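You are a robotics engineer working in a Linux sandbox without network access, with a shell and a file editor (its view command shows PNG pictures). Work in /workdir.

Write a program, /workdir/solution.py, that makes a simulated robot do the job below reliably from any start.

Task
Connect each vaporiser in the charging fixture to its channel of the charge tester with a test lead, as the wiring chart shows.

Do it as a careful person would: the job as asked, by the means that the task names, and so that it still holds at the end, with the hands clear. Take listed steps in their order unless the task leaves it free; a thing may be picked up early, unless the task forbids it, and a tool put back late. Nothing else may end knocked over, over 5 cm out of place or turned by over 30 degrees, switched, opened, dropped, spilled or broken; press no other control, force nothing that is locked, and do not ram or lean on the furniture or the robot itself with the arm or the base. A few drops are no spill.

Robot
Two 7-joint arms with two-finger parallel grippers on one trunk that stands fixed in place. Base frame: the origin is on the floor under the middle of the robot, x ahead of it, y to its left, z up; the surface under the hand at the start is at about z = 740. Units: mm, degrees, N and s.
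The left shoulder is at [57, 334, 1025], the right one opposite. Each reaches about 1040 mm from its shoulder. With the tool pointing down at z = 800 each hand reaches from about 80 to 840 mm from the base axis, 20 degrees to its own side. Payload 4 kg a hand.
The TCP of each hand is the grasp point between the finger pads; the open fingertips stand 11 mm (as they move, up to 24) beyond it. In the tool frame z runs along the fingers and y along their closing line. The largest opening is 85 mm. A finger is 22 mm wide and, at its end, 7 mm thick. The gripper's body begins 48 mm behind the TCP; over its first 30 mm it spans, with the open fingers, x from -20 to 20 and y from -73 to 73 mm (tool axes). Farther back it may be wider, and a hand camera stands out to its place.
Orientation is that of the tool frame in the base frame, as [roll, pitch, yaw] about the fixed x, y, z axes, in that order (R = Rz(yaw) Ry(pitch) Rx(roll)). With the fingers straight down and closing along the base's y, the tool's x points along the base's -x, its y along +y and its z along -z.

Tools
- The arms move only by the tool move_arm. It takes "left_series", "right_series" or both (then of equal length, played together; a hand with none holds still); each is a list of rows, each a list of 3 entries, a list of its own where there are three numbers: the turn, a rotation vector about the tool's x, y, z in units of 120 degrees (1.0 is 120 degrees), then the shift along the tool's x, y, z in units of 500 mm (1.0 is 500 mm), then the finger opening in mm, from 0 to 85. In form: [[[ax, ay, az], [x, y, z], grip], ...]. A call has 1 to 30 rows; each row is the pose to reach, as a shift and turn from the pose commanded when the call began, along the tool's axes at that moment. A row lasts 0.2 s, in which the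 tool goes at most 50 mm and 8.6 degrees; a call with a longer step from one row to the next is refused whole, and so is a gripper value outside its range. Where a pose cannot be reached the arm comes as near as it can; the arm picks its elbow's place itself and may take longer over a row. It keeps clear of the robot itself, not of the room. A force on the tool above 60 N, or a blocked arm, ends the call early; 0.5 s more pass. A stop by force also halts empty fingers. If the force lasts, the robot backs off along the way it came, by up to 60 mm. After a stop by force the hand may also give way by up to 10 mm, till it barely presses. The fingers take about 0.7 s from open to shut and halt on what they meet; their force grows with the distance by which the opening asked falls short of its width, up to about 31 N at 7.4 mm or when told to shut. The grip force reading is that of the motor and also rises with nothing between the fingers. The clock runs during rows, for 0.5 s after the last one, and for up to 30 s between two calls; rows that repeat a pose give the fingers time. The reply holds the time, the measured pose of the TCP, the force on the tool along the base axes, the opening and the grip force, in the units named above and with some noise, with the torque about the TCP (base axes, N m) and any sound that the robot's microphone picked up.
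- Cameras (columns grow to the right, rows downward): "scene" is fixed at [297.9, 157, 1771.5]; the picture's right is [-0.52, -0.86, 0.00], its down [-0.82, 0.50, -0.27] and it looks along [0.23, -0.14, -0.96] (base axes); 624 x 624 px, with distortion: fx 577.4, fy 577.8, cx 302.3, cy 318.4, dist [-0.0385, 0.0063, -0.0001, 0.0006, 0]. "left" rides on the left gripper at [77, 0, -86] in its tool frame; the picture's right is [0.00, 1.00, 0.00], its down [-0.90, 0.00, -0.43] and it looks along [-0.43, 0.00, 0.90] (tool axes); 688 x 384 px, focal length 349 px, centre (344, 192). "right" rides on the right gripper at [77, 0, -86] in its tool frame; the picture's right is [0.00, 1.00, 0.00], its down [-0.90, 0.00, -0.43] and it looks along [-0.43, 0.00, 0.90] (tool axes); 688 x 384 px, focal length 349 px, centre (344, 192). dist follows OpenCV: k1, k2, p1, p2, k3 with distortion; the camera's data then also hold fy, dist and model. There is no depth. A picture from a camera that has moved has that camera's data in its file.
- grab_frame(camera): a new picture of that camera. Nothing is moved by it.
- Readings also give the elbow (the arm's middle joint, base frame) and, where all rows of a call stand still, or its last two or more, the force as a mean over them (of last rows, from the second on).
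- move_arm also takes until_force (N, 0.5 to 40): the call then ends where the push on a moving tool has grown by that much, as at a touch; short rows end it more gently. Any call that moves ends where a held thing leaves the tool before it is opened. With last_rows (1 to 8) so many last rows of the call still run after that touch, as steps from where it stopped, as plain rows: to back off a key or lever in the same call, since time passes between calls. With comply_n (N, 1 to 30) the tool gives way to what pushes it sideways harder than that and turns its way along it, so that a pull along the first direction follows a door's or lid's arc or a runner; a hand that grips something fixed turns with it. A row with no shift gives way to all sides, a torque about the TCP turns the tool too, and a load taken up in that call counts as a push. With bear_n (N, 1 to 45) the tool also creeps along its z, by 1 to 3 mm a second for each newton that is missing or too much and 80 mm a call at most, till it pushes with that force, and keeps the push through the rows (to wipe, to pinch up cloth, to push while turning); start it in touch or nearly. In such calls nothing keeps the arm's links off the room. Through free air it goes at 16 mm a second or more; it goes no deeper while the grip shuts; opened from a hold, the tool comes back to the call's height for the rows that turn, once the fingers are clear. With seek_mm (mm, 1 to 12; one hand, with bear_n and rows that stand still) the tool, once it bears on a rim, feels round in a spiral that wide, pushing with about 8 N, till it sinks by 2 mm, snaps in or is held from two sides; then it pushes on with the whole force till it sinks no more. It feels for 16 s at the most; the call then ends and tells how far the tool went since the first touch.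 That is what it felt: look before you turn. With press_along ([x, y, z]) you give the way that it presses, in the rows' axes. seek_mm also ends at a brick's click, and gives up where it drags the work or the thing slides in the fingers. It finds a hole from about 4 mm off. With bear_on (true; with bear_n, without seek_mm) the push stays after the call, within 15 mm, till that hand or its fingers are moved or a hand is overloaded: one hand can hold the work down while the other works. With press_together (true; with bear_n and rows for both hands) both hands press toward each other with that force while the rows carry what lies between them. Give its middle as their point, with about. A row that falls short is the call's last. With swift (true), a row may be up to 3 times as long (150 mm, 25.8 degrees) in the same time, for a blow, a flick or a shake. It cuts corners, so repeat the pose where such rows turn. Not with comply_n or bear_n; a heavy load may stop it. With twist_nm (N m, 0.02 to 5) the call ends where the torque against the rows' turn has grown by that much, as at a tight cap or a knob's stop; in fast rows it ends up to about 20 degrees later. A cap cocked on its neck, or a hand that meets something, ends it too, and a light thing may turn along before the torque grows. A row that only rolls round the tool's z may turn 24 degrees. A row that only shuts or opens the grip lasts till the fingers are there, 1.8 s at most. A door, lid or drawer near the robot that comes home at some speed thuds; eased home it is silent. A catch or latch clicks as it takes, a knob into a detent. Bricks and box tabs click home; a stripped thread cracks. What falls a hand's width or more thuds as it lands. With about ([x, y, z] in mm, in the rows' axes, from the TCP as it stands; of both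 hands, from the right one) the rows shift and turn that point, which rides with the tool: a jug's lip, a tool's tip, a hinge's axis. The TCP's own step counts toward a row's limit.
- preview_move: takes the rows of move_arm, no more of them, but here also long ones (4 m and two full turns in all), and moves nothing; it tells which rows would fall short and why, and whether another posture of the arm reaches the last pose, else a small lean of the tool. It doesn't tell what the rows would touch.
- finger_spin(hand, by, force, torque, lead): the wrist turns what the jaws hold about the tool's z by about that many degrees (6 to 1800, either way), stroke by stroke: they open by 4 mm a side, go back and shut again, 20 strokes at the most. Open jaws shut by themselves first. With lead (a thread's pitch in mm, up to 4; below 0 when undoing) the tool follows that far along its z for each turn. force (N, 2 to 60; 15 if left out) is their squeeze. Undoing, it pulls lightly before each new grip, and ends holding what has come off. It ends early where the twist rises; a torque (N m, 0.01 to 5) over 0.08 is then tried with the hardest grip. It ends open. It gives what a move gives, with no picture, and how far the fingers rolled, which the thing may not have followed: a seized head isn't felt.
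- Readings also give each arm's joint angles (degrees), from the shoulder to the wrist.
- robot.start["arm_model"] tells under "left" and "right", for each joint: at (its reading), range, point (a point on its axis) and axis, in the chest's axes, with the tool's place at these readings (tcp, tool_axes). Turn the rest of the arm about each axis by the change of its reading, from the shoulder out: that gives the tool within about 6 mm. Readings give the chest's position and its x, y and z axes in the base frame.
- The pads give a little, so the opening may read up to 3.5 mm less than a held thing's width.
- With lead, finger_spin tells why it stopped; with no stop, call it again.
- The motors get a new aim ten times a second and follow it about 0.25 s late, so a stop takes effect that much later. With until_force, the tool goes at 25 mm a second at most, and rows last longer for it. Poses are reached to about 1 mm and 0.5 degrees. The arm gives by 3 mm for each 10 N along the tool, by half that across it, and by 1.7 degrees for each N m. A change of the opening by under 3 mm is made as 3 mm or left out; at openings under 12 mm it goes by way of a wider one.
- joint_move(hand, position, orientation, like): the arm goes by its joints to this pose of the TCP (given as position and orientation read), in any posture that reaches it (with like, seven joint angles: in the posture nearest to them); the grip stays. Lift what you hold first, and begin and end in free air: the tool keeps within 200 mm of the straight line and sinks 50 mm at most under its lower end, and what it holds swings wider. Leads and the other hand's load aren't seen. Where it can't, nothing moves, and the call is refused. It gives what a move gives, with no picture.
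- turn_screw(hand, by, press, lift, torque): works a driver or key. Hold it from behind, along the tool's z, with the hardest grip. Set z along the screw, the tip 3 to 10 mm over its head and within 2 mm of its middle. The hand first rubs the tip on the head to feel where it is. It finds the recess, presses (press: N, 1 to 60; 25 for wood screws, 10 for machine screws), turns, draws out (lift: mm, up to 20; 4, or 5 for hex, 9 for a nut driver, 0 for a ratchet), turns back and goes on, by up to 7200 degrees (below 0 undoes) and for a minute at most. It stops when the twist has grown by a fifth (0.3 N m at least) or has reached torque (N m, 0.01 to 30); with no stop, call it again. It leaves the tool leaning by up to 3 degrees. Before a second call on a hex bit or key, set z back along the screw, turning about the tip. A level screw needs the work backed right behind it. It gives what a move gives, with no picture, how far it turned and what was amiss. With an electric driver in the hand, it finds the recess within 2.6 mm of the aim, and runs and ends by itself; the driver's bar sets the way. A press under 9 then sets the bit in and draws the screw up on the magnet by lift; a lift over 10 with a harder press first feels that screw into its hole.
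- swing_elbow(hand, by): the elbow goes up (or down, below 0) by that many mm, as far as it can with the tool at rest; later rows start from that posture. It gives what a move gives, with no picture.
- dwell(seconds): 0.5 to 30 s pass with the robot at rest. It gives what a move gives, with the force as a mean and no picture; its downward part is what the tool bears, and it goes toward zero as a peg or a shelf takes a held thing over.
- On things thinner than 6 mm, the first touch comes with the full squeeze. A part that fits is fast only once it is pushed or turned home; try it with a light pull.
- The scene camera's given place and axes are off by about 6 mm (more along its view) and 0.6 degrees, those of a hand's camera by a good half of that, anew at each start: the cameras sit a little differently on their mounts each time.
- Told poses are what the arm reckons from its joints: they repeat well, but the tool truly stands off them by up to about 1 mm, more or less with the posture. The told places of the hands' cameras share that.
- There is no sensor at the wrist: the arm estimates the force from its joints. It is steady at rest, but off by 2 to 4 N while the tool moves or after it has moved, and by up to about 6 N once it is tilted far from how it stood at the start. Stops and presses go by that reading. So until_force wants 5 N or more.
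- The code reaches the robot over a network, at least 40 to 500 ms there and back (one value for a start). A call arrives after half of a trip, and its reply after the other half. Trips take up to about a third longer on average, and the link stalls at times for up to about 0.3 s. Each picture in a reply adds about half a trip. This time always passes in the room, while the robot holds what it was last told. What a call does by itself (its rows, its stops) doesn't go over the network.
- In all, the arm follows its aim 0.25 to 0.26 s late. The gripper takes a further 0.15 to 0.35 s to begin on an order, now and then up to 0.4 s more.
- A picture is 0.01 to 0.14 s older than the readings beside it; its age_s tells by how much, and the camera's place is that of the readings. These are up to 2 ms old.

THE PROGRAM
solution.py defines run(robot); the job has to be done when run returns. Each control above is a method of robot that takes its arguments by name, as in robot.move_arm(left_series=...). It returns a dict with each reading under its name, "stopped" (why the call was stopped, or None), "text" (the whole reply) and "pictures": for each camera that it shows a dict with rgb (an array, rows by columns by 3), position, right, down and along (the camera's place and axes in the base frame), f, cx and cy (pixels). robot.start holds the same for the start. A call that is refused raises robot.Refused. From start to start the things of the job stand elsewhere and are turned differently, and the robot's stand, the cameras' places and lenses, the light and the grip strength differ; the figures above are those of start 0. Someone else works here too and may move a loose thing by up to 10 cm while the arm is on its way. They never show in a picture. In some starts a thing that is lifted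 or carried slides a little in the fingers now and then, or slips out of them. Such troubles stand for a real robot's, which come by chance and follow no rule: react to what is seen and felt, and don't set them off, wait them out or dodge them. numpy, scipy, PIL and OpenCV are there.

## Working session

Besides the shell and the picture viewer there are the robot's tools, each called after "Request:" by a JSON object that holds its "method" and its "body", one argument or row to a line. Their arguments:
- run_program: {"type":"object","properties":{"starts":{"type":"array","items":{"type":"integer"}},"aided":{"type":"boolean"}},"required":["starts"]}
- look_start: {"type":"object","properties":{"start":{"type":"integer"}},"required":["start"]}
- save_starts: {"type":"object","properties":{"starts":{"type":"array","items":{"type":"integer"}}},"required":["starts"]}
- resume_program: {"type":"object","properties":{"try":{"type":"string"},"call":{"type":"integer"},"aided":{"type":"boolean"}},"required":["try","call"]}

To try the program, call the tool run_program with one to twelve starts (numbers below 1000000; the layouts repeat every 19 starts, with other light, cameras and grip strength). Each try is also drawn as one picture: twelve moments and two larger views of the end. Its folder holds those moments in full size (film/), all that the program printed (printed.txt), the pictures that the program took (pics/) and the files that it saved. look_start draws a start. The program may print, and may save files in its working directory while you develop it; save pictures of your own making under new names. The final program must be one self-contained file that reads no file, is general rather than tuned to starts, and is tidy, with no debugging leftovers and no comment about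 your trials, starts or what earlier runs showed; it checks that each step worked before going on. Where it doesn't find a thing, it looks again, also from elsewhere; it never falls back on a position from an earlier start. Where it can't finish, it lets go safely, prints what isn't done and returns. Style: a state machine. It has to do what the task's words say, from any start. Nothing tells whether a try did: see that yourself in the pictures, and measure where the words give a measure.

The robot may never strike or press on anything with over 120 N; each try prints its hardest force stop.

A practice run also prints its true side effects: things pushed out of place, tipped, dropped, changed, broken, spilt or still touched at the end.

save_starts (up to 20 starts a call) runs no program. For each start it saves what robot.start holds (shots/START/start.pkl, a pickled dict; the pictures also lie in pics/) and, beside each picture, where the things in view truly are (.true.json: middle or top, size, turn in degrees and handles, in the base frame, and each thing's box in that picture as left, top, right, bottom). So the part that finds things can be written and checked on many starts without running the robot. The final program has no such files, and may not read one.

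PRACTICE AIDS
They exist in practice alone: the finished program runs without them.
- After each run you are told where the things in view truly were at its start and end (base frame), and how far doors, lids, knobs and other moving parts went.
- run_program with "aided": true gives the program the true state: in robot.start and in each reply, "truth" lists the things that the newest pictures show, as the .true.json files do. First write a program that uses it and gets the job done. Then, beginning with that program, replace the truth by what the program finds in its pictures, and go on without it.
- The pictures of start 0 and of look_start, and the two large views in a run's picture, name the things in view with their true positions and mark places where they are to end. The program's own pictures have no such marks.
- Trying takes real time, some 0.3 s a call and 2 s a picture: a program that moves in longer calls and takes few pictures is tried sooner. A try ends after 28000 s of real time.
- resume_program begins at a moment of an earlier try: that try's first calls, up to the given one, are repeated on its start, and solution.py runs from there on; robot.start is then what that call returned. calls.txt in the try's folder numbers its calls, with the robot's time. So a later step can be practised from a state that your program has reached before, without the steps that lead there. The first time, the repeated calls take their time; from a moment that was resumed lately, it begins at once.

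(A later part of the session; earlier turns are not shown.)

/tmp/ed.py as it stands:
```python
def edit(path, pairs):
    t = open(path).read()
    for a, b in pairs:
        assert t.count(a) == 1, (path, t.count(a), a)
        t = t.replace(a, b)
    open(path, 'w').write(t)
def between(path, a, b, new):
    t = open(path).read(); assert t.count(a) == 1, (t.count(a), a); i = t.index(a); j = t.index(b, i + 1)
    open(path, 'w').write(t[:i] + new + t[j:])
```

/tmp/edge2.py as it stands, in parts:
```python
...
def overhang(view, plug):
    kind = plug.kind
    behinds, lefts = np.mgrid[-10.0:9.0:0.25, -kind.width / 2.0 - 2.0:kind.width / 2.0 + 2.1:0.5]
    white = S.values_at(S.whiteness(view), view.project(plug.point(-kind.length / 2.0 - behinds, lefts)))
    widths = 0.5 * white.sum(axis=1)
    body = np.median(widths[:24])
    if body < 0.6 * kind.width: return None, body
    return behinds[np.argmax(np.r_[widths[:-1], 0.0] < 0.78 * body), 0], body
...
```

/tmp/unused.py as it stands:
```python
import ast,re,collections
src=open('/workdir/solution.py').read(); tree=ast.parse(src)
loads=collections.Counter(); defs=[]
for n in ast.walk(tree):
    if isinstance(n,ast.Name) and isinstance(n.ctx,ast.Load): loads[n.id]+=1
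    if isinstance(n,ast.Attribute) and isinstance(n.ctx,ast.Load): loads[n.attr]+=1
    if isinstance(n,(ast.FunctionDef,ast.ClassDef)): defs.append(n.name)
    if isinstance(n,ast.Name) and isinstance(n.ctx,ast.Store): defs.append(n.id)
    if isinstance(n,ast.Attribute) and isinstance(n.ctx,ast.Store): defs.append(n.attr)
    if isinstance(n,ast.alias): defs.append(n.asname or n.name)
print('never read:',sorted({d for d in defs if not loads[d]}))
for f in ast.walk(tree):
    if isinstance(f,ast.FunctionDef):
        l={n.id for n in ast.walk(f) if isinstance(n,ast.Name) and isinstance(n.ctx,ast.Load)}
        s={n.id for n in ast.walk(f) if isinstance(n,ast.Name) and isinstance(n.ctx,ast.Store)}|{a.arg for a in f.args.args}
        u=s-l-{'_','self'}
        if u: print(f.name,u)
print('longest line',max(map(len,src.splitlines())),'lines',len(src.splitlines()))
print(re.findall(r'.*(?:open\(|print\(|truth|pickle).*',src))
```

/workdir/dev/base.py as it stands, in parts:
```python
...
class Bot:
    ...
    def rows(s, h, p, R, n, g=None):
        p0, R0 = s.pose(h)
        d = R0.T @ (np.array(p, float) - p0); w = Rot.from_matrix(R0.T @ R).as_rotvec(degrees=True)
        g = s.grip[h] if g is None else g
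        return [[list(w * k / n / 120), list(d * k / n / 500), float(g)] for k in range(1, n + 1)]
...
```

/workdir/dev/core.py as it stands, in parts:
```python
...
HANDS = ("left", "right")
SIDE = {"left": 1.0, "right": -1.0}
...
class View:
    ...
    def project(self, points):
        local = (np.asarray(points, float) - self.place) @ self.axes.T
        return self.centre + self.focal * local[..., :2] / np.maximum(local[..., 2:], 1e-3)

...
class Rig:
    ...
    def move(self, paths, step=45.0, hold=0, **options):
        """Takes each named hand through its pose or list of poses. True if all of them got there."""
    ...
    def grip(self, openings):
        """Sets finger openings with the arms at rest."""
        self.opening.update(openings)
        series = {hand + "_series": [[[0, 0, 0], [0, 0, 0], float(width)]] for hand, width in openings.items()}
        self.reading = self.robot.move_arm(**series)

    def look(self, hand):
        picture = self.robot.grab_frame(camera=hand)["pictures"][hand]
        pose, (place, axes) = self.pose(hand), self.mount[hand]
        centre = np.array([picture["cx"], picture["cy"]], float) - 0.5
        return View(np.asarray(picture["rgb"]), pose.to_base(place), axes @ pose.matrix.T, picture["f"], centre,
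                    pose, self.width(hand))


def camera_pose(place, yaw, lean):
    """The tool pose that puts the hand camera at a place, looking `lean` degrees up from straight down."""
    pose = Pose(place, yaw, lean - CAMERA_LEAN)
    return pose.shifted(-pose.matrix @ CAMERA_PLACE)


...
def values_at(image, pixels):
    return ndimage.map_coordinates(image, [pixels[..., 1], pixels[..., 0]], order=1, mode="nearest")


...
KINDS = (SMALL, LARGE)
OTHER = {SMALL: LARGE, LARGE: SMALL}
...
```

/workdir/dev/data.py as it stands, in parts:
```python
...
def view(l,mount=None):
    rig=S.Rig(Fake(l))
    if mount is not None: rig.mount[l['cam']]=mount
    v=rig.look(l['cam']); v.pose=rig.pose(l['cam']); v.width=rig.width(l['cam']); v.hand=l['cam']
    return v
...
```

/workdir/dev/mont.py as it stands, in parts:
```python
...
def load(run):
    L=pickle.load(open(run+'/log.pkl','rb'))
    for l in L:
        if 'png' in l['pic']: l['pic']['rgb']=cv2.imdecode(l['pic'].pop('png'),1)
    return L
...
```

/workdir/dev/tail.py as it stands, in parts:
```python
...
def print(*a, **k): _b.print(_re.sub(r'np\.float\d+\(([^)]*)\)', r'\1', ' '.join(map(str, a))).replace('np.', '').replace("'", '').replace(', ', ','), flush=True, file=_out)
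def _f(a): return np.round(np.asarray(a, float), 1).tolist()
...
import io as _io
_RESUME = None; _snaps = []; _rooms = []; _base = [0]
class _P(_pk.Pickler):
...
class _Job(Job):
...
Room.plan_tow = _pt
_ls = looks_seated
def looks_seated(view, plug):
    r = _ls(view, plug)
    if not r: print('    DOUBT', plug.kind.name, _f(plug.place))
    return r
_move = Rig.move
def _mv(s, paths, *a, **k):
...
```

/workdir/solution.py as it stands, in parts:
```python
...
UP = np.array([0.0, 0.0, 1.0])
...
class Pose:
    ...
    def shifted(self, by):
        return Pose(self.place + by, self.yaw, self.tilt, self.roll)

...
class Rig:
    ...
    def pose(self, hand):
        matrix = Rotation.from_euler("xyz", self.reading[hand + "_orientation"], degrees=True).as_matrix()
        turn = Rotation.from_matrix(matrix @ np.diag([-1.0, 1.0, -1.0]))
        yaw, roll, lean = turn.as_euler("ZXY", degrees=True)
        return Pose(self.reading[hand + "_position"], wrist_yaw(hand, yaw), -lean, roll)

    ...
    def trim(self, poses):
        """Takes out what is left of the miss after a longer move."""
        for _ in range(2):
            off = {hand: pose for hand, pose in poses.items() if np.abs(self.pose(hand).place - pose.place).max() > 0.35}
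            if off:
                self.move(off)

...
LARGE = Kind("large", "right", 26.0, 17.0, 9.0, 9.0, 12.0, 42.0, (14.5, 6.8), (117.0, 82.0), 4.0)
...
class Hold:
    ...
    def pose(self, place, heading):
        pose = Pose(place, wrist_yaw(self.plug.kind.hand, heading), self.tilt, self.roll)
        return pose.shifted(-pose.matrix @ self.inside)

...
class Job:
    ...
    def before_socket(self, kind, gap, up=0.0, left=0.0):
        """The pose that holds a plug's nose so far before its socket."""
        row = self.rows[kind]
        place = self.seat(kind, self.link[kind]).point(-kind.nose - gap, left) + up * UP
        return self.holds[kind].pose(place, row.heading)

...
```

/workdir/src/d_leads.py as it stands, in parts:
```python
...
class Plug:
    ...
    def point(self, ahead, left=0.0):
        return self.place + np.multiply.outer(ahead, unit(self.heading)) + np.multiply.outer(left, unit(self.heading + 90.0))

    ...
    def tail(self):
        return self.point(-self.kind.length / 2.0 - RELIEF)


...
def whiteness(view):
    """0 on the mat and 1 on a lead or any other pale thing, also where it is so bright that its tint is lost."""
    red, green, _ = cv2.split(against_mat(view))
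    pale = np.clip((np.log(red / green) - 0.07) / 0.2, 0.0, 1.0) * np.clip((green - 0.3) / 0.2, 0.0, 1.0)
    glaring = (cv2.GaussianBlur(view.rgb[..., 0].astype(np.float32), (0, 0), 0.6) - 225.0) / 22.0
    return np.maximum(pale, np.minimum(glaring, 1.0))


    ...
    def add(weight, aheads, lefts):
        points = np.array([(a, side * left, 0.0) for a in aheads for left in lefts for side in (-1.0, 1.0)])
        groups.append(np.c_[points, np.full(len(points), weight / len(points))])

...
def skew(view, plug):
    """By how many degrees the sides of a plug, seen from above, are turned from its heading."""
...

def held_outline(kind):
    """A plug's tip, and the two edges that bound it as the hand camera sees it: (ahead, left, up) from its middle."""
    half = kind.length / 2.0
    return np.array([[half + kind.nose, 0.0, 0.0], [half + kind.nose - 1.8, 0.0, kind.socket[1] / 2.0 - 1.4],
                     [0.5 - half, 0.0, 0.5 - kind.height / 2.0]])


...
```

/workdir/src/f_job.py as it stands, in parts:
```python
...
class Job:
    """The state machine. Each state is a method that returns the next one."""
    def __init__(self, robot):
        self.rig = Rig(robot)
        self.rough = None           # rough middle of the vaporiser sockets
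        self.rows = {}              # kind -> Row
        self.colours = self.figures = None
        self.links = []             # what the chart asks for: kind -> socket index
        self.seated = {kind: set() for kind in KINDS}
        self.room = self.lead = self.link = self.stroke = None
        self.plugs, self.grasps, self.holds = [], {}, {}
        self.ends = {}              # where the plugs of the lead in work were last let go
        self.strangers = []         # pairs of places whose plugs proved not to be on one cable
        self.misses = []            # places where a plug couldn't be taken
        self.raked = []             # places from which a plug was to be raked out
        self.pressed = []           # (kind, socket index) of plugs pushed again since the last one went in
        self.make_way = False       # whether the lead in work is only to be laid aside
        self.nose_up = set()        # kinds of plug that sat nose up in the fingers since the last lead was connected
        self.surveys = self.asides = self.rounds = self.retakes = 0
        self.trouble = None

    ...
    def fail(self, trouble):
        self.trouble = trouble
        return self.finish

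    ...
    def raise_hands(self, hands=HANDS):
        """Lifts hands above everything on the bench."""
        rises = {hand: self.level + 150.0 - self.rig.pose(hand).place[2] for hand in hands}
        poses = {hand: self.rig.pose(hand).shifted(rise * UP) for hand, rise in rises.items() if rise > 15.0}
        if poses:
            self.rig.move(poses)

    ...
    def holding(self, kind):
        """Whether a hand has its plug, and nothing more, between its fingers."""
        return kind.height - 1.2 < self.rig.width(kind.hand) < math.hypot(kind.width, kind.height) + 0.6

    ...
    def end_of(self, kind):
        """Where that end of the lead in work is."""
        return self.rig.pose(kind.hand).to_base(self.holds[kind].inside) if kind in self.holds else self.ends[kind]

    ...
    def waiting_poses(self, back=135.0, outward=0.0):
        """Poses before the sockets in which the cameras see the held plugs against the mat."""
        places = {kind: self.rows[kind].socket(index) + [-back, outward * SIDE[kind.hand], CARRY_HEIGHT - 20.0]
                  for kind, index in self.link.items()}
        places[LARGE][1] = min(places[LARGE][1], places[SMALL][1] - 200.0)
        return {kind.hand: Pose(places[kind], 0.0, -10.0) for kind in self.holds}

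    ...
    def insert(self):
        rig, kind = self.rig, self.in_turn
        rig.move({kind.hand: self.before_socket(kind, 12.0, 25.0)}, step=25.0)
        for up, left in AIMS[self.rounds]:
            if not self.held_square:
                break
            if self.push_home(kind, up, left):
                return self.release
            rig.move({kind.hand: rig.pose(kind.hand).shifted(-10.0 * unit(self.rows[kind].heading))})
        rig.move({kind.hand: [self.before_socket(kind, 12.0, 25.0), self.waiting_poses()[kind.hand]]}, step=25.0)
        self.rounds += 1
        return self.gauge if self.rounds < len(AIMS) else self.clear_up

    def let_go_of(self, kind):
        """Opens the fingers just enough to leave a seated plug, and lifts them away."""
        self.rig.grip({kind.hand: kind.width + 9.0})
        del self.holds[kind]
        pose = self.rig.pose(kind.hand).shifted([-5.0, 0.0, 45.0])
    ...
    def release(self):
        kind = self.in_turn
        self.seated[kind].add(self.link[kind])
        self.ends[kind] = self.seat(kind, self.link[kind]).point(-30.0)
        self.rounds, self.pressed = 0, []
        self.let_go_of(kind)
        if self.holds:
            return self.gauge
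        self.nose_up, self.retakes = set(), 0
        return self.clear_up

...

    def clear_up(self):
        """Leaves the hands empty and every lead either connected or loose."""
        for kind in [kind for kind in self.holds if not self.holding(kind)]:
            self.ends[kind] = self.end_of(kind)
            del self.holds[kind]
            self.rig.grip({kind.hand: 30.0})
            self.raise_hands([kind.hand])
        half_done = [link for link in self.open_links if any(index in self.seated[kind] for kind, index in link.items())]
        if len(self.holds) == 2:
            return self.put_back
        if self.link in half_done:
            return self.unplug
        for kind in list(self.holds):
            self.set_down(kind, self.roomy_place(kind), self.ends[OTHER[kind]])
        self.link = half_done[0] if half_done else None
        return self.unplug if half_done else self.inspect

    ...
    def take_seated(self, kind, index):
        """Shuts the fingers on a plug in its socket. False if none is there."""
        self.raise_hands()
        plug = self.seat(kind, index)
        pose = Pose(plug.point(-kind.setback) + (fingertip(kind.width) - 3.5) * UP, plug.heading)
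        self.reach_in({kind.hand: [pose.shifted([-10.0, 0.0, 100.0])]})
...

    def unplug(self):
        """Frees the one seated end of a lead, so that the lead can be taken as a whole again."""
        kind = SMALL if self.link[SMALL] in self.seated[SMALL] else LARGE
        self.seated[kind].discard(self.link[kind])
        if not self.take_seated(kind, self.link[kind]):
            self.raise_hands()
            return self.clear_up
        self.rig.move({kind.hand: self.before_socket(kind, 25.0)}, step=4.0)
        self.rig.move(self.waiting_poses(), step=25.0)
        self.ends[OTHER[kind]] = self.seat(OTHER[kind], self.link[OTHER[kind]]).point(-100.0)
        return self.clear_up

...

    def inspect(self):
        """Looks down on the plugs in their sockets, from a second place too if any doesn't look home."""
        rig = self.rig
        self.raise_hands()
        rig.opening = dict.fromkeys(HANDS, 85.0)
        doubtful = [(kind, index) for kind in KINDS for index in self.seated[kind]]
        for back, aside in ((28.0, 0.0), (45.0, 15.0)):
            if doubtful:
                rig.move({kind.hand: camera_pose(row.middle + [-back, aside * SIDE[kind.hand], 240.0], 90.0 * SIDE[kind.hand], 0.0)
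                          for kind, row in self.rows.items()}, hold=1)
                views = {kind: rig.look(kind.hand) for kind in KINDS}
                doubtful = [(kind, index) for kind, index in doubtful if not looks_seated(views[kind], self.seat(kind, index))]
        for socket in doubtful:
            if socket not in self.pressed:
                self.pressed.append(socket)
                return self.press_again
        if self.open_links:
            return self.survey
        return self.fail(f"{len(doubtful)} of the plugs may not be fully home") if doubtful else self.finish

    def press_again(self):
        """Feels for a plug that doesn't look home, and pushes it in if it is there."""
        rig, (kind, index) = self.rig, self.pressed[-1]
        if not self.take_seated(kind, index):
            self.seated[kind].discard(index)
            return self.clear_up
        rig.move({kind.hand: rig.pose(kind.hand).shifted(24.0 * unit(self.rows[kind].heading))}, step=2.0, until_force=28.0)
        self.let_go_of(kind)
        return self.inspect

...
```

```bash
cd /workdir && cat > /tmp/e8.py <<'E'
import sys; sys.path.insert(0,'/tmp')
from ed import *
between('src/d_leads.py','def looks_seated(view, plug):','def held_outline(kind):','''def overhang(view, plug):
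    """How far behind this place a plug's body ends in a view from above; NaN if no plug is there."""
    kind = plug.kind
    behinds, lefts = np.mgrid[-10.0:9.0:0.25, -kind.width / 2.0 - 2.0:kind.width / 2.0 + 2.1:0.5]
    widths = 0.5 * values_at(whiteness(view), view.project(plug.point(-kind.length / 2.0 - behinds, lefts))).sum(axis=1)
    body = np.median(widths[:24])
    return behinds[np.argmax(np.r_[widths[:-1], 0.0] < 0.78 * body), 0] if body > 0.6 * kind.width else np.nan


''')
edit('src/f_job.py',[
("        self.pressed = []           # (kind, socket index) of plugs pushed again since the last one went in\n",
 "        self.felt = []              # (kind, index) of the sockets felt at since the last plug went in\n"),
("        self.rounds, self.pressed = 0, []\n","        self.rounds, self.felt = 0, []\n"),
("""self.waiting_poses()[kind.hand]]}, step=25.0)
        self.rounds += 1
""","""self.waiting_poses()[kind.hand]]}, step=25.0)
        if not self.holding(kind):
            # The plug may have stuck in the socket.
            self.seated[kind].add(self.link[kind])
            self.forget_lost()
            return self.unplug
        self.rounds += 1
"""),
('''    def clear_up(self):
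        """Leaves the hands empty and every lead either connected or loose."""
        for kind in [kind for kind in self.holds if not self.holding(kind)]:
            self.ends[kind] = self.end_of(kind)
            del self.holds[kind]
            self.rig.grip({kind.hand: 30.0})
            self.raise_hands([kind.hand])
''','''    def forget_lost(self):
        """Opens and raises each hand that no longer has its plug."""
        for kind in [kind for kind in self.holds if not self.holding(kind)]:
            self.ends[kind] = self.end_of(kind)
            del self.holds[kind]
            self.rig.grip({kind.hand: 30.0})
            self.raise_hands([kind.hand])

    def clear_up(self):
        """Leaves the hands empty and every lead either connected or loose."""
        self.forget_lost()
'''),
('''        """Frees the one seated end of a lead, so that the lead can be taken as a whole again."""''',
 '''        """Frees a seated end of a lead, so that the lead can be taken as a whole again."""'''),
("        self.ends[OTHER[kind]] = self.seat(OTHER[kind], self.link[OTHER[kind]]).point(-100.0)\n",""),
("""        rig, (kind, index) = self.rig, self.pressed[-1]
        if not self.take_seated(kind, index):
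            self.seated[kind].discard(index)
""","""        rig, (kind, index) = self.rig, self.felt[-1]
        if not self.take_seated(kind, index):
            self.seated[kind].discard(index)
            self.ends[kind] = self.seat(kind, index).point(-100.0)
"""),
])
between('src/f_job.py','    def inspect(self):','    def press_again(self):','''    def odd_sockets(self, view, kind):
        """The sockets of a row that don't look as they should: either empty, or with a plug
        that stands straight and as deep as its neighbours."""
        seats = [self.seat(kind, index) for index in range(5)]
        ends = np.array([overhang(view, seat) for seat in seats])
        deep = np.abs(ends - np.nanmedian(np.r_[ends, 0.0])) < 1.3
        fine = [deep[index] and abs(skew(view, seat)) < 2.8 if index in self.seated[kind] else np.isnan(ends[index])
                for index, seat in enumerate(seats)]
        return [(kind, index) for index in range(5) if not fine[index]]

    def inspect(self):
        """Looks down on the sockets, from a second place too if any of them looks odd."""
        rig = self.rig
        self.raise_hands()
        rig.opening = dict.fromkeys(HANDS, 85.0)
        doubtful = list(itertools.product(KINDS, range(5)))
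        for back, aside in ((28.0, 0.0), (45.0, 15.0)):
            if doubtful:
                rig.move({kind.hand: camera_pose(row.middle + [-back, aside * SIDE[kind.hand], 240.0], 90.0 * SIDE[kind.hand], 0.0)
                          for kind, row in self.rows.items()}, hold=1)
                doubtful = [socket for kind in KINDS for socket in self.odd_sockets(rig.look(kind.hand), kind) if socket in doubtful]
        for kind, index in (socket for socket in doubtful if socket not in self.felt):
            self.felt.append((kind, index))
            if index in self.seated[kind]:
                return self.press_again
            # A plug where none should be is taken out again.
            self.seated[kind].add(index)
            return self.clear_up
        if self.open_links:
            return self.survey
        return self.fail(f"{len(doubtful)} of the plugs may not be fully home") if doubtful else self.finish

''')
edit('dev/tail.py',[('''_ls = looks_seated
def looks_seated(view, plug):
    r = _ls(view, plug)
    if not r: print('    DOUBT', plug.kind.name, _f(plug.place))
    return r
''','''_os = Job.odd_sockets
def _odd(s, view, kind):
    r = _os(s, view, kind)
    if r: print('    DOUBT', kind.name, [i for _, i in r], 'seated', sorted(s.seated[kind]), _f([overhang(view, s.seat(kind, i)) for i in range(5)]), [skew(view, s.seat(kind, i)) for _, i in r])
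    return r
Job.odd_sockets = _odd
''')])
E
python3 /tmp/e8.py && ./build 1 9 40 && python3 - <<'E'
import pickle
snaps,rooms=pickle.load(open('/workdir/runs/045_start98/snaps.pkl','rb'))
print([(n,name) for n,name,_ in snaps])
E
```

```text
[(0, 'begin'), (2, 'find_bench'), (4, 'calibrate'), (11, 'find_sockets'), (15, 'read_wiring'), (18, 'survey'), (27, 'make_room'), (27, 'choose'), (27, 'pick'), (38, 'lift'), (40, 'gauge'), (45, 'insert'), (50, 'release'), (52, 'gauge'), (54, 'insert'), (59, 'release'), (61, 'clear_up'), (61, 'inspect'), (64, 'survey'), (73, 'make_room'), (73, 'choose'), (73, 'pick'), (85, 'lift'), (87, 'gauge'), (90, 'insert'), (95, 'release'), (97, 'gauge'), (99, 'insert'), (102, 'release'), (104, 'clear_up'), (104, 'inspect'), (107, 'survey')]
```

```bash
cd /workdir && cat > /tmp/e9.py <<'E'
import sys; sys.path.insert(0,'/tmp')
from ed import *
edit('src/f_job.py',[("""        for kind, index in (socket for socket in doubtful if socket not in self.felt):
            self.felt.append((kind, index))
""","""        unfelt = [socket for socket in doubtful if socket not in self.felt]
        if unfelt:
            kind, index = unfelt[0]
            self.felt.append((kind, index))
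""")])
E
python3 /tmp/e9.py && ./build 1 2 8 && sed -i "s/^_RESUME = None;/_RESUME = ('045_start98', 45, 'insert');/" solution.py && grep -n "^_RESUME" solution.py
```

```text
1691:_RESUME = ('045_start98', 45, 'insert'); _snaps = []; _rooms = []; _base = [0]
```

Request:
{"method": "resume_program", "body": {
  "try": "044_start98",
  "call": 53
}}

```text
start 98: the program ran to its end; ended at 200 s after 112 calls; force stops 0; side effects: none; picture: runs/049_start98/film.png
truly, at the start (base frame, mm): test lead middle [385.0, -6.0, 742.0]; small plug middle [382.0, 223.0, 744.0], turned 1.0 degrees; large plug middle [389.0, -237.0, 744.0], turned -179.0 degrees; test lead middle [448.0, -56.0, 742.0]; small plug middle [451.0, 173.0, 744.0], turned -1.0 degrees; large plug middle [446.0, -287.0, 744.0], turned 179.0 degrees; test lead middle [486.0, -19.0, 742.0]; small plug middle [487.0, 209.0, 744.0], turned 0.0 degrees; large plug middle [486.0, -250.0, 744.0], turned 180.0 degrees; test lead middle [552.0, -115.0, 742.0]; small plug middle [536.0, 113.0, 744.0], turned 4.0 degrees; large plug middle [568.0, -345.0, 744.0], turned -176.0 degrees; test lead middle [628.0, -103.0, 742.0]; small plug middle [617.0, 125.0, 744.0], turned 2.0 degrees; large plug middle [637.0, -334.0, 744.0], turned -178.0 degrees; pink vaporiser middle [642.0, -415.0, 795.0], turned -96.0 degrees
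truly, at the end (base frame, mm): test lead middle [385.0, -6.0, 742.0]; small plug middle [382.0, 223.0, 744.0], turned 1.0 degrees; large plug middle [389.0, -237.0, 744.0], turned -179.0 degrees; test lead middle [448.0, -56.0, 742.0]; small plug middle [451.0, 173.0, 744.0], turned -1.0 degrees; large plug middle [446.0, -287.0, 744.0], turned 179.0 degrees; test lead middle [483.0, -19.0, 742.0]; small plug middle [487.0, 209.0, 744.0], turned 0.0 degrees; large plug middle [486.0, -250.0, 744.0], turned 180.0 degrees; test lead middle [533.0, -58.0, 757.0]; small plug middle [644.0, 44.0, 780.0], turned -90.0 degrees; large plug middle [644.0, -145.0, 780.0], turned -90.0 degrees; test lead middle [557.0, -67.0, 762.0]; small plug middle [644.0, 92.0, 780.0], turned -90.0 degrees; large plug middle [643.0, -229.0, 781.0], turned -90.0 degrees; pink vaporiser middle [642.0, -415.0, 795.0], turned -96.0 degrees
```

```bash
cd /workdir && cat runs/049_start98/log.txt runs/049_start98/printed.txt | cut -c1-220; ./build 1 2 8 && sed -i "s/^_RESUME = None;/_RESUME = ('045_start98', 27, 'pick', 'inspect');/" solution.py && grep -n "^_RESUME" solution.py
```

```text
[49] 67s insert -> unplug 
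[59] 80s unplug -> clear_up 
[59] 80s clear_up -> put_back 
    put_back widths [12.8,16.8]
    ends [[526.0,208.0,745.2],[527.7,-262.7,744.7]]
[66] 94s put_back -> clear_up 
    leads [([(450,172,0.99),(445,-285,0.96)],True_),([(486,209,0.97),(485,-249,0.92)],True_),([(381,222,0.96),(388,-235,0.96)],True_),([(525,205,0.96),(527,-255,0.88)],True_),([(535,114,0.95),(568,-344,0.93)],True_)]
[79] 103s choose -> pick (True_,False_,[([535.4,112.2,768.2] y94 t0 r0,23.0,9),([568.0,-341.0,765.0] y-86 t0 r0,27.0,0)])
[90] 117s pick -> lift ([([535.9,111.3,768.2] y96 t0 r0,23.0,0.91),([567.5,-340.2,765.0] y-87 t0 r0,27.0,0.88)],[13.2,17.2])
    G s t0 r0 [0.5]  
    G l t0 r0 [1.2]  
    G l t0 r0 [1.2]  
    leads [([(451,172,1.0),(445,-285,0.96)],True_),([(486,209,0.98),(486,-248,0.92)],True_),([(525,205,0.96),(527,-254,0.9)],True_),([(381,223,0.96),(389,-235,0.98)],True_)]
[123] 156s choose -> pick (True_,False_,[([525.1,203.3,765.1] y84 t0 r0,23.0,0),([526.9,-250.8,765.0] y-85 t0 r0,27.0,0)])
[135] 171s pick -> lift ([([525.5,203.4,765.1] y84 t0 r0,23.0,0.89),([526.0,-251.4,765.0] y-85 t0 r0,27.0,0.84)],[12.8,16.8])
    G s t0 r0 [0.4]  
    G l t0 r0 [1.0]  
    G l t0 r0 [1.2]  
real 236
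1691:_RESUME = ('045_start98', 27, 'pick', 'inspect'); _snaps = []; _rooms = []; _base = [0]
```

Request:
{"method": "resume_program", "body": {
  "try": "044_start98",
  "call": 62
}}

```text
start 98: the program ran to its end; ended at 307 s after 190 calls; force stops 0; side effects: none; picture: runs/050_start98/film.png
truly, at the start (base frame, mm): test lead middle [385.0, -6.0, 742.0]; small plug middle [382.0, 223.0, 744.0], turned 1.0 degrees; large plug middle [389.0, -237.0, 744.0], turned -179.0 degrees; test lead middle [448.0, -56.0, 742.0]; small plug middle [451.0, 173.0, 744.0], turned -1.0 degrees; large plug middle [446.0, -287.0, 744.0], turned 179.0 degrees; test lead middle [486.0, -19.0, 742.0]; small plug middle [487.0, 209.0, 744.0], turned 0.0 degrees; large plug middle [486.0, -250.0, 744.0], turned 180.0 degrees; test lead middle [552.0, -115.0, 742.0]; small plug middle [536.0, 113.0, 744.0], turned 4.0 degrees; large plug middle [568.0, -345.0, 744.0], turned -176.0 degrees; test lead middle [628.0, -103.0, 742.0]; small plug middle [617.0, 125.0, 744.0], turned 2.0 degrees; large plug middle [637.0, -334.0, 744.0], turned -178.0 degrees; pink vaporiser middle [642.0, -415.0, 795.0], turned -96.0 degrees
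truly, at the end (base frame, mm): test lead middle [385.0, -6.0, 742.0]; small plug middle [382.0, 223.0, 744.0], turned 1.0 degrees; large plug middle [389.0, -237.0, 744.0], turned -179.0 degrees; test lead middle [447.0, -56.0, 742.0]; small plug middle [451.0, 173.0, 744.0], turned -1.0 degrees; large plug middle [446.0, -287.0, 744.0], turned 179.0 degrees; test lead middle [486.0, -19.0, 742.0]; small plug middle [487.0, 209.0, 744.0], turned 0.0 degrees; large plug middle [486.0, -251.0, 744.0], turned -180.0 degrees; test lead middle [531.0, -58.0, 758.0]; small plug middle [643.0, 44.0, 780.0], turned -91.0 degrees; large plug middle [644.0, -145.0, 780.0], turned -90.0 degrees; test lead middle [558.0, -64.0, 768.0]; small plug middle [644.0, 92.0, 780.0], turned 90.0 degrees; large plug middle [644.0, -229.0, 780.0], turned -90.0 degrees; pink vaporiser middle [642.0, -415.0, 795.0], turned -96.0 degrees
```

```bash
cd /workdir && cat runs/050_start98/log.txt runs/050_start98/printed.txt | cut -c1-220
```

```text
    DOUBT small [4] seated [] [nan,nan,nan,nan,3.2] [-2.0]
    DOUBT small [4] seated [] [nan,nan,nan,nan,3.0] [-1.0]
[34] 82s inspect -> clear_up 
[34] 82s clear_up -> unplug 
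[45] 100s unplug -> clear_up 
    set_down small [527.0,185.0,744.1] anchor [527.0,-240.1,779.5]
    leads [([(450,172,1.0),(445,-285,0.95)],True_),([(486,210,0.98),(485,-248,0.92)],True_),([(381,223,0.95),(388,-235,0.96)],True_),([(527,181,0.89),(525,-259,0.91)],True_),([(535,114,0.84),(568,-344,0.92)],True_)]
[62] 116s choose -> pick (True_,False_,[([535.6,112.2,765.1] y92 t0 r0,23.0,0),([568.2,-340.7,765.0] y-86 t0 r0,27.0,0)])
[74] 131s pick -> lift ([([535.6,112.0,765.1] y92 t0 r0,23.0,0.82),([567.0,-340.3,765.0] y-87 t0 r0,27.0,0.88)],[13.2,17.2])
    G s t0 r0 [0.4]  
    G l t0 r0 [0.9]  
    push small 0 0 False plug-socket [-19.3,-0.7,2.3] tilt -2.0 [-3.1,0.5,0.4] w 13.2 stopped in row 12 (left hand): the force on the tool changed by as muc None
[86] 148s insert -> gauge 
    G s t0 r0 [None,None,0.4] [0.2,0.1,-2.9] 
    G l t0 r0 [0.9]  
    G l t0 r0 [0.9]  
[122] 185s make_room -> rake ([632.8,76.4,744.1],[619.5,98.5,766.5] y20 t25 r0,55.907614468295264)
    leads [([(451,172,1.0),(445,-285,0.96)],True_),([(486,209,0.98),(485,-249,0.91)],False_),([(381,222,0.96),(388,-235,0.97)],True_),([(569,53,0.96),(511,-218,0.89)],False_)]
[142] 210s choose -> pick (False_,False_,[([567.8,54.8,764.5] y284 t0 r4,23.0,3),([509.2,-214.8,765.0] y-57 t0 r0,23.0,4)])
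[155] 230s pick -> lift ([([567.3,56.2,764.5] y286 t0 r4,23.0,0.68),([508.4,-215.9,765.0] y-56 t0 r0,21.0,0.83)],[15.2,17.2])
[157] 233s lift -> clear_up 
[157] 233s clear_up -> put_back 
    put_back widths [15.2,17.2]
    ends [[526.3,204.0,744.3],[527.1,-259.4,745.6]]
[165] 249s put_back -> clear_up 
    leads [([(451,172,1.0),(445,-285,0.94)],True_),([(528,196,0.98),(526,-256,0.91)],True_),([(486,210,0.98),(485,-249,0.9)],True_),([(381,222,0.95),(388,-235,0.96)],True_)]
[178] 258s choose -> pick (True_,False_,[([528.2,194.4,765.1] y80 t0 r0,23.0,0),([526.1,-252.6,765.0] y-82 t0 r0,27.0,0)])
[190] 273s pick -> lift ([([528.2,194.4,765.1] y80 t0 r0,23.0,0.93),([525.8,-255.7,765.0] y-80 t0 r0,27.0,0.72)],[12.8,17.2])
    G s t0 r0 [0.7]  
    G l t0 r0 [3.4,3.4,3.6] [0.0,0.2,10.2] 
    G l t11 r0 [0.6]  
real 389
```

```bash
cd /workdir && ./build 1 1 8 && cat >> solution.py <<'E'

_ph = _Job.push_home; _once = []
def _inj(s, kind, up, left):
    if kind is LARGE and not _once:
        _once.append(1); rig, hand = s.rig, kind.hand
        start = s.before_socket(kind, 5.0); rig.move({hand: start}); rig.trim({hand: start})
        rig.move({hand: s.before_socket(kind, -6.5)}, step=2.0, until_force=8.0)
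        print('    injected', rig.reading.get('heard'))
        rig.grip({hand: 30.0}); rig.move({hand: rig.pose(hand).shifted(40 * UP)}); rig.grip({hand: 0.0})
        return False
    return _ph(s, kind, up, left)
_Job.push_home = _inj
E
```

```text
(no output)
```

Request:
{"method": "run_program", "body": {
  "starts": [0,5,11],
  "aided": true
}}

```text
start 0: the program ran to its end; ended at 202 s after 146 calls; force stops 0; side effects: none; picture: runs/051_start0/film.png
truly, at the start (base frame, mm): test lead middle [401.0, -39.0, 742.0]; small plug middle [362.0, 185.0, 744.0], turned 5.0 degrees; large plug middle [435.0, -266.0, 744.0], turned -171.0 degrees; test lead middle [374.0, -27.0, 743.0]; small plug middle [403.0, 200.0, 744.0], turned 0.0 degrees; large plug middle [357.0, -256.0, 744.0], turned 174.0 degrees; test lead middle [454.0, -14.0, 742.0]; small plug middle [437.0, 214.0, 744.0], turned 4.0 degrees; large plug middle [473.0, -244.0, 744.0], turned -176.0 degrees; test lead middle [505.0, 62.0, 742.0]; small plug middle [504.0, 291.0, 744.0], turned 0.0 degrees; large plug middle [506.0, -169.0, 744.0], turned -180.0 degrees; test lead middle [538.0, -1.0, 742.0]; small plug middle [556.0, 227.0, 744.0], turned -5.0 degrees; large plug middle [519.0, -231.0, 744.0], turned 175.0 degrees; pink vaporiser middle [592.0, -365.0, 795.0], turned -96.0 degrees
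truly, at the end (base frame, mm): test lead middle [392.0, -41.0, 742.0]; small plug middle [362.0, 186.0, 744.0], turned 5.0 degrees; large plug middle [435.0, -268.0, 744.0], turned -172.0 degrees; test lead middle [373.0, -26.0, 743.0]; small plug middle [403.0, 200.0, 744.0], turned 0.0 degrees; large plug middle [357.0, -256.0, 744.0], turned 174.0 degrees; test lead middle [454.0, -14.0, 742.0]; small plug middle [437.0, 214.0, 744.0], turned 5.0 degrees; large plug middle [473.0, -244.0, 744.0], turned -176.0 degrees; test lead middle [482.0, 0.0, 759.0]; small plug middle [594.0, 94.0, 780.0], turned -90.0 degrees; large plug middle [594.0, -95.0, 780.0], turned -90.0 degrees; test lead middle [428.0, 30.0, 745.0]; small plug middle [471.0, 254.0, 745.0], turned -19.0 degrees; large plug middle [394.0, -199.0, 745.0], turned 175.0 degrees; pink vaporiser middle [592.0, -365.0, 795.0], turned -96.0 degrees

start 5: the program ran to its end; ended at 281 s after 222 calls; force stops 0; side effects: none; picture: runs/051_start5/film.png
truly, at the start (base frame, mm): test lead middle [324.0, -125.0, 744.0]; small plug middle [336.0, 97.0, 745.0], turned -18.0 degrees; large plug middle [333.0, -352.0, 744.0], turned -177.0 degrees; test lead middle [302.0, -34.0, 742.0]; small plug middle [298.0, 194.0, 744.0], turned 1.0 degrees; large plug middle [307.0, -265.0, 744.0], turned -179.0 degrees; test lead middle [334.0, -46.0, 743.0]; small plug middle [328.0, 181.0, 744.0], turned 1.0 degrees; large plug middle [344.0, -275.0, 745.0], turned -177.0 degrees; test lead middle [368.0, -25.0, 742.0]; small plug middle [362.0, 204.0, 744.0], turned 2.0 degrees; large plug middle [374.0, -256.0, 744.0], turned -178.0 degrees; test lead middle [456.0, -23.0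, 742.0]; small plug middle [474.0, 205.0, 744.0], turned -5.0 degrees; large plug middle [437.0, -253.0, 744.0], turned 175.0 degrees; pink vaporiser middle [492.0, -465.0, 795.0], turned -96.0 degrees
truly, at the end (base frame, mm): test lead middle [322.0, -125.0, 744.0]; small plug middle [336.0, 97.0, 745.0], turned -18.0 degrees; large plug middle [333.0, -352.0, 744.0], turned -177.0 degrees; test lead middle [302.0, -34.0, 742.0]; small plug middle [298.0, 194.0, 744.0], turned 1.0 degrees; large plug middle [307.0, -265.0, 744.0], turned -179.0 degrees; test lead middle [334.0, -46.0, 743.0]; small plug middle [328.0, 181.0, 744.0], turned 1.0 degrees; large plug middle [344.0, -275.0, 745.0], turned -176.0 degrees; test lead middle [365.0, -25.0, 742.0]; small plug middle [362.0, 204.0, 744.0], turned 2.0 degrees; large plug middle [374.0, -256.0, 744.0], turned -179.0 degrees; test lead middle [389.0, -87.0, 759.0]; small plug middle [494.0, -6.0, 780.0], turned -91.0 degrees; large plug middle [494.0, -195.0, 780.0], turned -90.0 degrees; pink vaporiser middle [492.0, -465.0, 795.0], turned -96.0 degrees

start 11: the program ran to its end; ended at 188 s after 140 calls; force stops 0; side effects: none; picture: runs/051_start11/film.png
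truly, at the start (base frame, mm): test lead middle [357.0, 46.0, 742.0]; small plug middle [354.0, 275.0, 744.0], turned 1.0 degrees; large plug middle [360.0, -185.0, 744.0], turned -179.0 degrees; test lead middle [555.0, 19.0, 742.0]; small plug middle [562.0, 248.0, 744.0], turned -1.0 degrees; large plug middle [550.0, -212.0, 744.0], turned 179.0 degrees; test lead middle [497.0, -23.0, 742.0]; small plug middle [499.0, 206.0, 744.0], turned 0.0 degrees; large plug middle [496.0, -254.0, 744.0], turned 180.0 degrees; test lead middle [471.0, 63.0, 742.0]; small plug middle [477.0, 291.0, 744.0], turned -1.0 degrees; large plug middle [466.0, -168.0, 744.0], turned 179.0 degrees; test lead middle [622.0, 24.0, 742.0]; small plug middle [600.0, 252.0, 744.0], turned 5.0 degrees; large plug middle [642.0, -206.0, 744.0], turned -175.0 degrees; pink vaporiser middle [642.0, -315.0, 795.0], turned -96.0 degrees
truly, at the end (base frame, mm): test lead middle [357.0, 46.0, 742.0]; small plug middle [354.0, 275.0, 744.0], turned 1.0 degrees; large plug middle [360.0, -185.0, 744.0], turned -179.0 degrees; test lead middle [532.0, 52.0, 757.0]; small plug middle [644.0, 144.0, 780.0], turned -90.0 degrees; large plug middle [644.0, -45.0, 780.0], turned -90.0 degrees; test lead middle [496.0, -23.0, 742.0]; small plug middle [499.0, 206.0, 744.0], turned 0.0 degrees; large plug middle [496.0, -254.0, 744.0], turned 180.0 degrees; test lead middle [471.0, 63.0, 742.0]; small plug middle [477.0, 291.0, 744.0], turned -1.0 degrees; large plug middle [466.0, -168.0, 744.0], turned 179.0 degrees; test lead middle [525.0, 60.0, 743.0]; small plug middle [527.0, 290.0, 744.0], turned -5.0 degrees; large plug middle [527.0, -171.0, 745.0], turned -177.0 degrees; pink vaporiser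 middle [642.0, -315.0, 795.0], turned -96.0 degrees
```

```bash
cd /workdir && for d in runs/051_*; do echo == $d; grep -v "^    leads" $d/log.txt | cut -c1-200; cat $d/printed.txt; done
```

```text
== runs/051_start0
[15] 21s find_sockets -> read_wiring [([606.2,190.3,779.2],0.2),([607.3,-95.5,778.3],-0.2)]
[29] 37s choose -> pick (True_,False_,[([555.5,225.2,765.0] y85 t0 r0,23.0,0),([520.5,-227.0,765.0] y-94 t0 r0,27.0,0)])
[41] 54s pick -> lift ([([555.5,225.4,765.0] y85 t0 r0,23.0,0.97),([520.3,-226.8,765.0] y-94 t0 r0,27.0,0.97)],[13.2,16.8])
    G s t0 r0 [1.2]  
    G l t0 r0 [0.1]  
    G l t0 r0 [0.1]  
    injected None
[66] 88s insert -> unplug 
   [77] move_arm stopped: None heard: pop
[78] 105s unplug -> clear_up 
[78] 105s clear_up -> unplug 
[91] 124s unplug -> clear_up 
[91] 124s clear_up -> put_back 
    put_back widths [12.9,17.1]
    ends [[473.0,255.5,744.5],[390.7,-211.3,752.8]]
[98] 138s put_back -> clear_up 
[110] 148s choose -> pick (True_,False_,[([504.2,289.7,765.0] y90 t0 r0,23.0,0),([507.6,-164.7,765.0] y-91 t0 r0,27.0,0)])
[122] 166s pick -> lift ([([503.7,289.4,765.0] y90 t0 r0,23.0,0.98),([506.8,-164.4,765.0] y-90 t0 r0,27.0,0.96)],[12.9,16.8])
    G s t0 r0 [0.7]  
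    G l t0 r0 [0.5]  
    G l t0 r0 [0.5]  
real 281
== runs/051_start11
[15] 19s find_sockets -> read_wiring [([656.7,240.4,778.2],0.1),([655.5,-45.8,778.0],0.0)]
[27] 32s choose -> pick (True_,False_,[([599.3,250.3,764.4] y96 t0 r0,23.0,0),([640.6,-200.6,764.3] y-84 t0 r0,27.0,0)])
[39] 50s pick -> lift ([([599.5,250.6,764.4] y94 t0 r0,23.0,0.91),([641.2,-200.5,764.3] y-84 t0 r0,27.0,0.98)],[12.8,17.2])
    G s t0 r0 [1.3]  
    G l t0 r0 [0.6]  
    G l t0 r0 [0.7]  
    injected None
[65] 83s insert -> unplug 
   [74] move_arm stopped: None heard: pop
[75] 98s unplug -> clear_up 
[75] 98s clear_up -> unplug 
[86] 114s unplug -> clear_up 
[86] 114s clear_up -> put_back 
    put_back widths [12.8,16.8]
    ends [[527.1,294.3,743.7],[527.1,-179.8,744.4]]
[93] 128s put_back -> clear_up 
[105] 137s choose -> pick (True_,False_,[([560.9,245.8,764.4] y88 t0 r0,23.0,0),([549.9,-206.8,764.3] y-92 t0 r0,27.0,0)])
[117] 153s pick -> lift ([([561.3,246.0,764.4] y90 t0 r0,23.0,0.91),([549.7,-206.9,764.3] y-91 t0 r0,27.0,0.97)],[13.3,17.2])
    G s t0 r0 [0.6]  
    G l t0 r0 [0.9]  
    G l t0 r0 [0.9]  
real 244
== runs/051_start5
[15] 19s find_sockets -> read_wiring [([506.7,90.4,778.2],0.1),([506.7,-194.8,778.5],0.0)]
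[27] 32s make_room -> rake ([473.6,204.3,743.6],[475.8,177.1,766.0] y-4 t25 r0,42.942149508526484)
[46] 57s choose -> pick (True_,False_,[([432.2,206.4,764.6] y80 t0 r0,23.0,0),([437.3,-245.5,764.6] y-94 t0 r0,27.0,0)])
[58] 73s pick -> lift ([([432.4,206.2,764.6] y80 t0 r0,23.0,0.9),([437.0,-245.7,764.6] y-94 t0 r0,27.0,0.91)],[12.8,17.2])
    G s t0 r0 [0.6]  
    G l t0 r0 [1.1]  
    G l t0 r0 [1.1]  
    injected None
[84] 106s insert -> unplug 
   [95] move_arm stopped: None heard: pop
[96] 122s unplug -> clear_up 
[96] 122s clear_up -> unplug 
    take failed [large] [[-0.6,-0.1,-0.4]] widths [(12.8,26.0),(12.8,0.0),(12.8,26.0)]
[107] 136s unplug -> clear_up 
    set_down small [396.0,191.0,743.6] anchor [372.9,-206.2,841.7]
    DOUBT large [2] seated [] [nan,nan,8.8,nan,nan] [-10.0]
[127] 155s make_room -> rake ([486.4,-202.3,744.1],[466.8,-185.8,766.0] y20 t25 r0,59.673267650874834)
[147] 184s choose -> pick (False_,False_,[([396.6,186.9,764.6] y66 t0 r0,23.0,0),([428.4,-227.4,764.6] y-45 t0 r0,27.0,0)])
[157] 199s pick -> lift ([([395.6,188.5,764.6] y62 t0 r0,23.0,0.75),([426.6,-230.6,764.6] y-42 t0 r0,27.0,0.77)],[13.2,18.5])
[159] 202s lift -> clear_up 
[159] 202s clear_up -> put_back 
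    put_back widths [13.2,18.5]
    ends [[407.4,140.7,744.0],[407.0,-324.7,744.4]]
[166] 214s put_back -> clear_up 
[178] 222s choose -> pick (True_,False_,[([407.6,134.2,764.6] y86 t0 r0,23.0,0),([419.7,-312.0,764.6] y-76 t0 r0,27.0,0)])
[190] 238s pick -> lift ([([407.4,134.9,764.6] y85 t0 r0,23.0,0.88),([419.4,-312.5,764.6] y-76 t0 r0,27.0,0.91)],[13.2,17.2])
    G s t0 r0 [0.8]  
    G l t0 r0 [0.7]  
    G l t0 r0 [0.7]  
    push large 0 0 False plug-socket [-22.0,-0.2,2.7] tilt -1.9 [-2.0,-1.0,1.8] w 16.8 stopped in row 13 (right hand): the force on the tool changed by as mu None
[211] 266s insert -> gauge 
    G l t0 r0 [0.9]  
real 394
```

```bash
cd /workdir && ./build final && cp solution.py dev/final_v4.py && python3 /tmp/unused.py; diff dev/final_v3.py solution.py; awk 'length>135' solution.py | wc -l
```

```text
never read: ['_', '__init__', '__post_init__', 'run']
longest line 137 lines 1654
['            print(f"Not done: {self.trouble}. Vaporisers not connected: {\', \'.join(names) or \'none\'}.")']
683,689c683,689
< def looks_seated(view, plug):
<     """Whether a view from above shows a plug's body standing straight and ending just where it does at this place."""
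<     white, kind = whiteness(view), plug.kind
<     sides = np.array([-1.0, 1.0]) * (kind.width / 2.0 - 1.8)
<     body, behind = (np.array([values_at(white, view.project(plug.point(ahead - kind.length / 2.0, sides))) for ahead in aheads])
<                     for aheads in ((3.0, 6.0, 9.0), (-2.5, -3.5)))
<     return body.mean() > 0.75 and behind.mean(axis=0).min() < 0.5 and abs(skew(view, plug)) < 2.8
---
> def overhang(view, plug):
>     """How far behind this place a plug's body ends in a view from above; NaN if no plug is there."""
>     kind = plug.kind
>     behinds, lefts = np.mgrid[-10.0:9.0:0.25, -kind.width / 2.0 - 2.0:kind.width / 2.0 + 2.1:0.5]
>     widths = 0.5 * values_at(whiteness(view), view.project(plug.point(-kind.length / 2.0 - behinds, lefts))).sum(axis=1)
>     body = np.median(widths[:24])
>     return behinds[np.argmax(np.r_[widths[:-1], 0.0] < 0.78 * body), 0] if body > 0.6 * kind.width else np.nan
1085c1085
<         self.pressed = []           # (kind, socket index) of plugs pushed again since the last one went in
---
>         self.felt = []              # (kind, index) of the sockets felt at since the last plug went in
1491a1492,1496
>         if not self.holding(kind):
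>             # The plug may have stuck in the socket.
>             self.seated[kind].add(self.link[kind])
>             self.forget_lost()
>             return self.unplug
1506c1511
<         self.rounds, self.pressed = 0, []
---
>         self.rounds, self.felt = 0, []
1515,1516c1520,1521
<     def clear_up(self):
<         """Leaves the hands empty and every lead either connected or loose."""
---
>     def forget_lost(self):
>         """Opens and raises each hand that no longer has its plug."""
1521a1527,1530
> 
>     def clear_up(self):
>         """Leaves the hands empty and every lead either connected or loose."""
>         self.forget_lost()
1578c1587
<         """Frees the one seated end of a lead, so that the lead can be taken as a whole again."""
---
>         """Frees a seated end of a lead, so that the lead can be taken as a whole again."""
1586d1594
<         self.ends[OTHER[kind]] = self.seat(OTHER[kind], self.link[OTHER[kind]]).point(-100.0)
1590a1599,1608
>     def odd_sockets(self, view, kind):
>         """The sockets of a row that don't look as they should: either empty, or with a plug
>         that stands straight and as deep as its neighbours."""
>         seats = [self.seat(kind, index) for index in range(5)]
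>         ends = np.array([overhang(view, seat) for seat in seats])
>         deep = np.abs(ends - np.nanmedian(np.r_[ends, 0.0])) < 1.3
>         fine = [deep[index] and abs(skew(view, seat)) < 2.8 if index in self.seated[kind] else np.isnan(ends[index])
>                 for index, seat in enumerate(seats)]
>         return [(kind, index) for index in range(5) if not fine[index]]
> 
1592c1610
<         """Looks down on the plugs in their sockets, from a second place too if any doesn't look home."""
---
>         """Looks down on the sockets, from a second place too if any of them looks odd."""
1596c1614
<         doubtful = [(kind, index) for kind in KINDS for index in self.seated[kind]]
---
>         doubtful = list(itertools.product(KINDS, range(5)))
1601,1605c1619,1624
<                 views = {kind: rig.look(kind.hand) for kind in KINDS}
<                 doubtful = [(kind, index) for kind, index in doubtful if not looks_seated(views[kind], self.seat(kind, index))]
<         for socket in doubtful:
<             if socket not in self.pressed:
<                 self.pressed.append(socket)
---
>                 doubtful = [socket for kind in KINDS for socket in self.odd_sockets(rig.look(kind.hand), kind) if socket in doubtful]
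>         unfelt = [socket for socket in doubtful if socket not in self.felt]
>         if unfelt:
>             kind, index = unfelt[0]
>             self.felt.append((kind, index))
>             if index in self.seated[kind]:
1606a1626,1628
>             # A plug where none should be is taken out again.
>             self.seated[kind].add(index)
>             return self.clear_up
1613c1635
<         rig, (kind, index) = self.rig, self.pressed[-1]
---
>         rig, (kind, index) = self.rig, self.felt[-1]
1615a1638
>             self.ends[kind] = self.seat(kind, index).point(-100.0)
1
```

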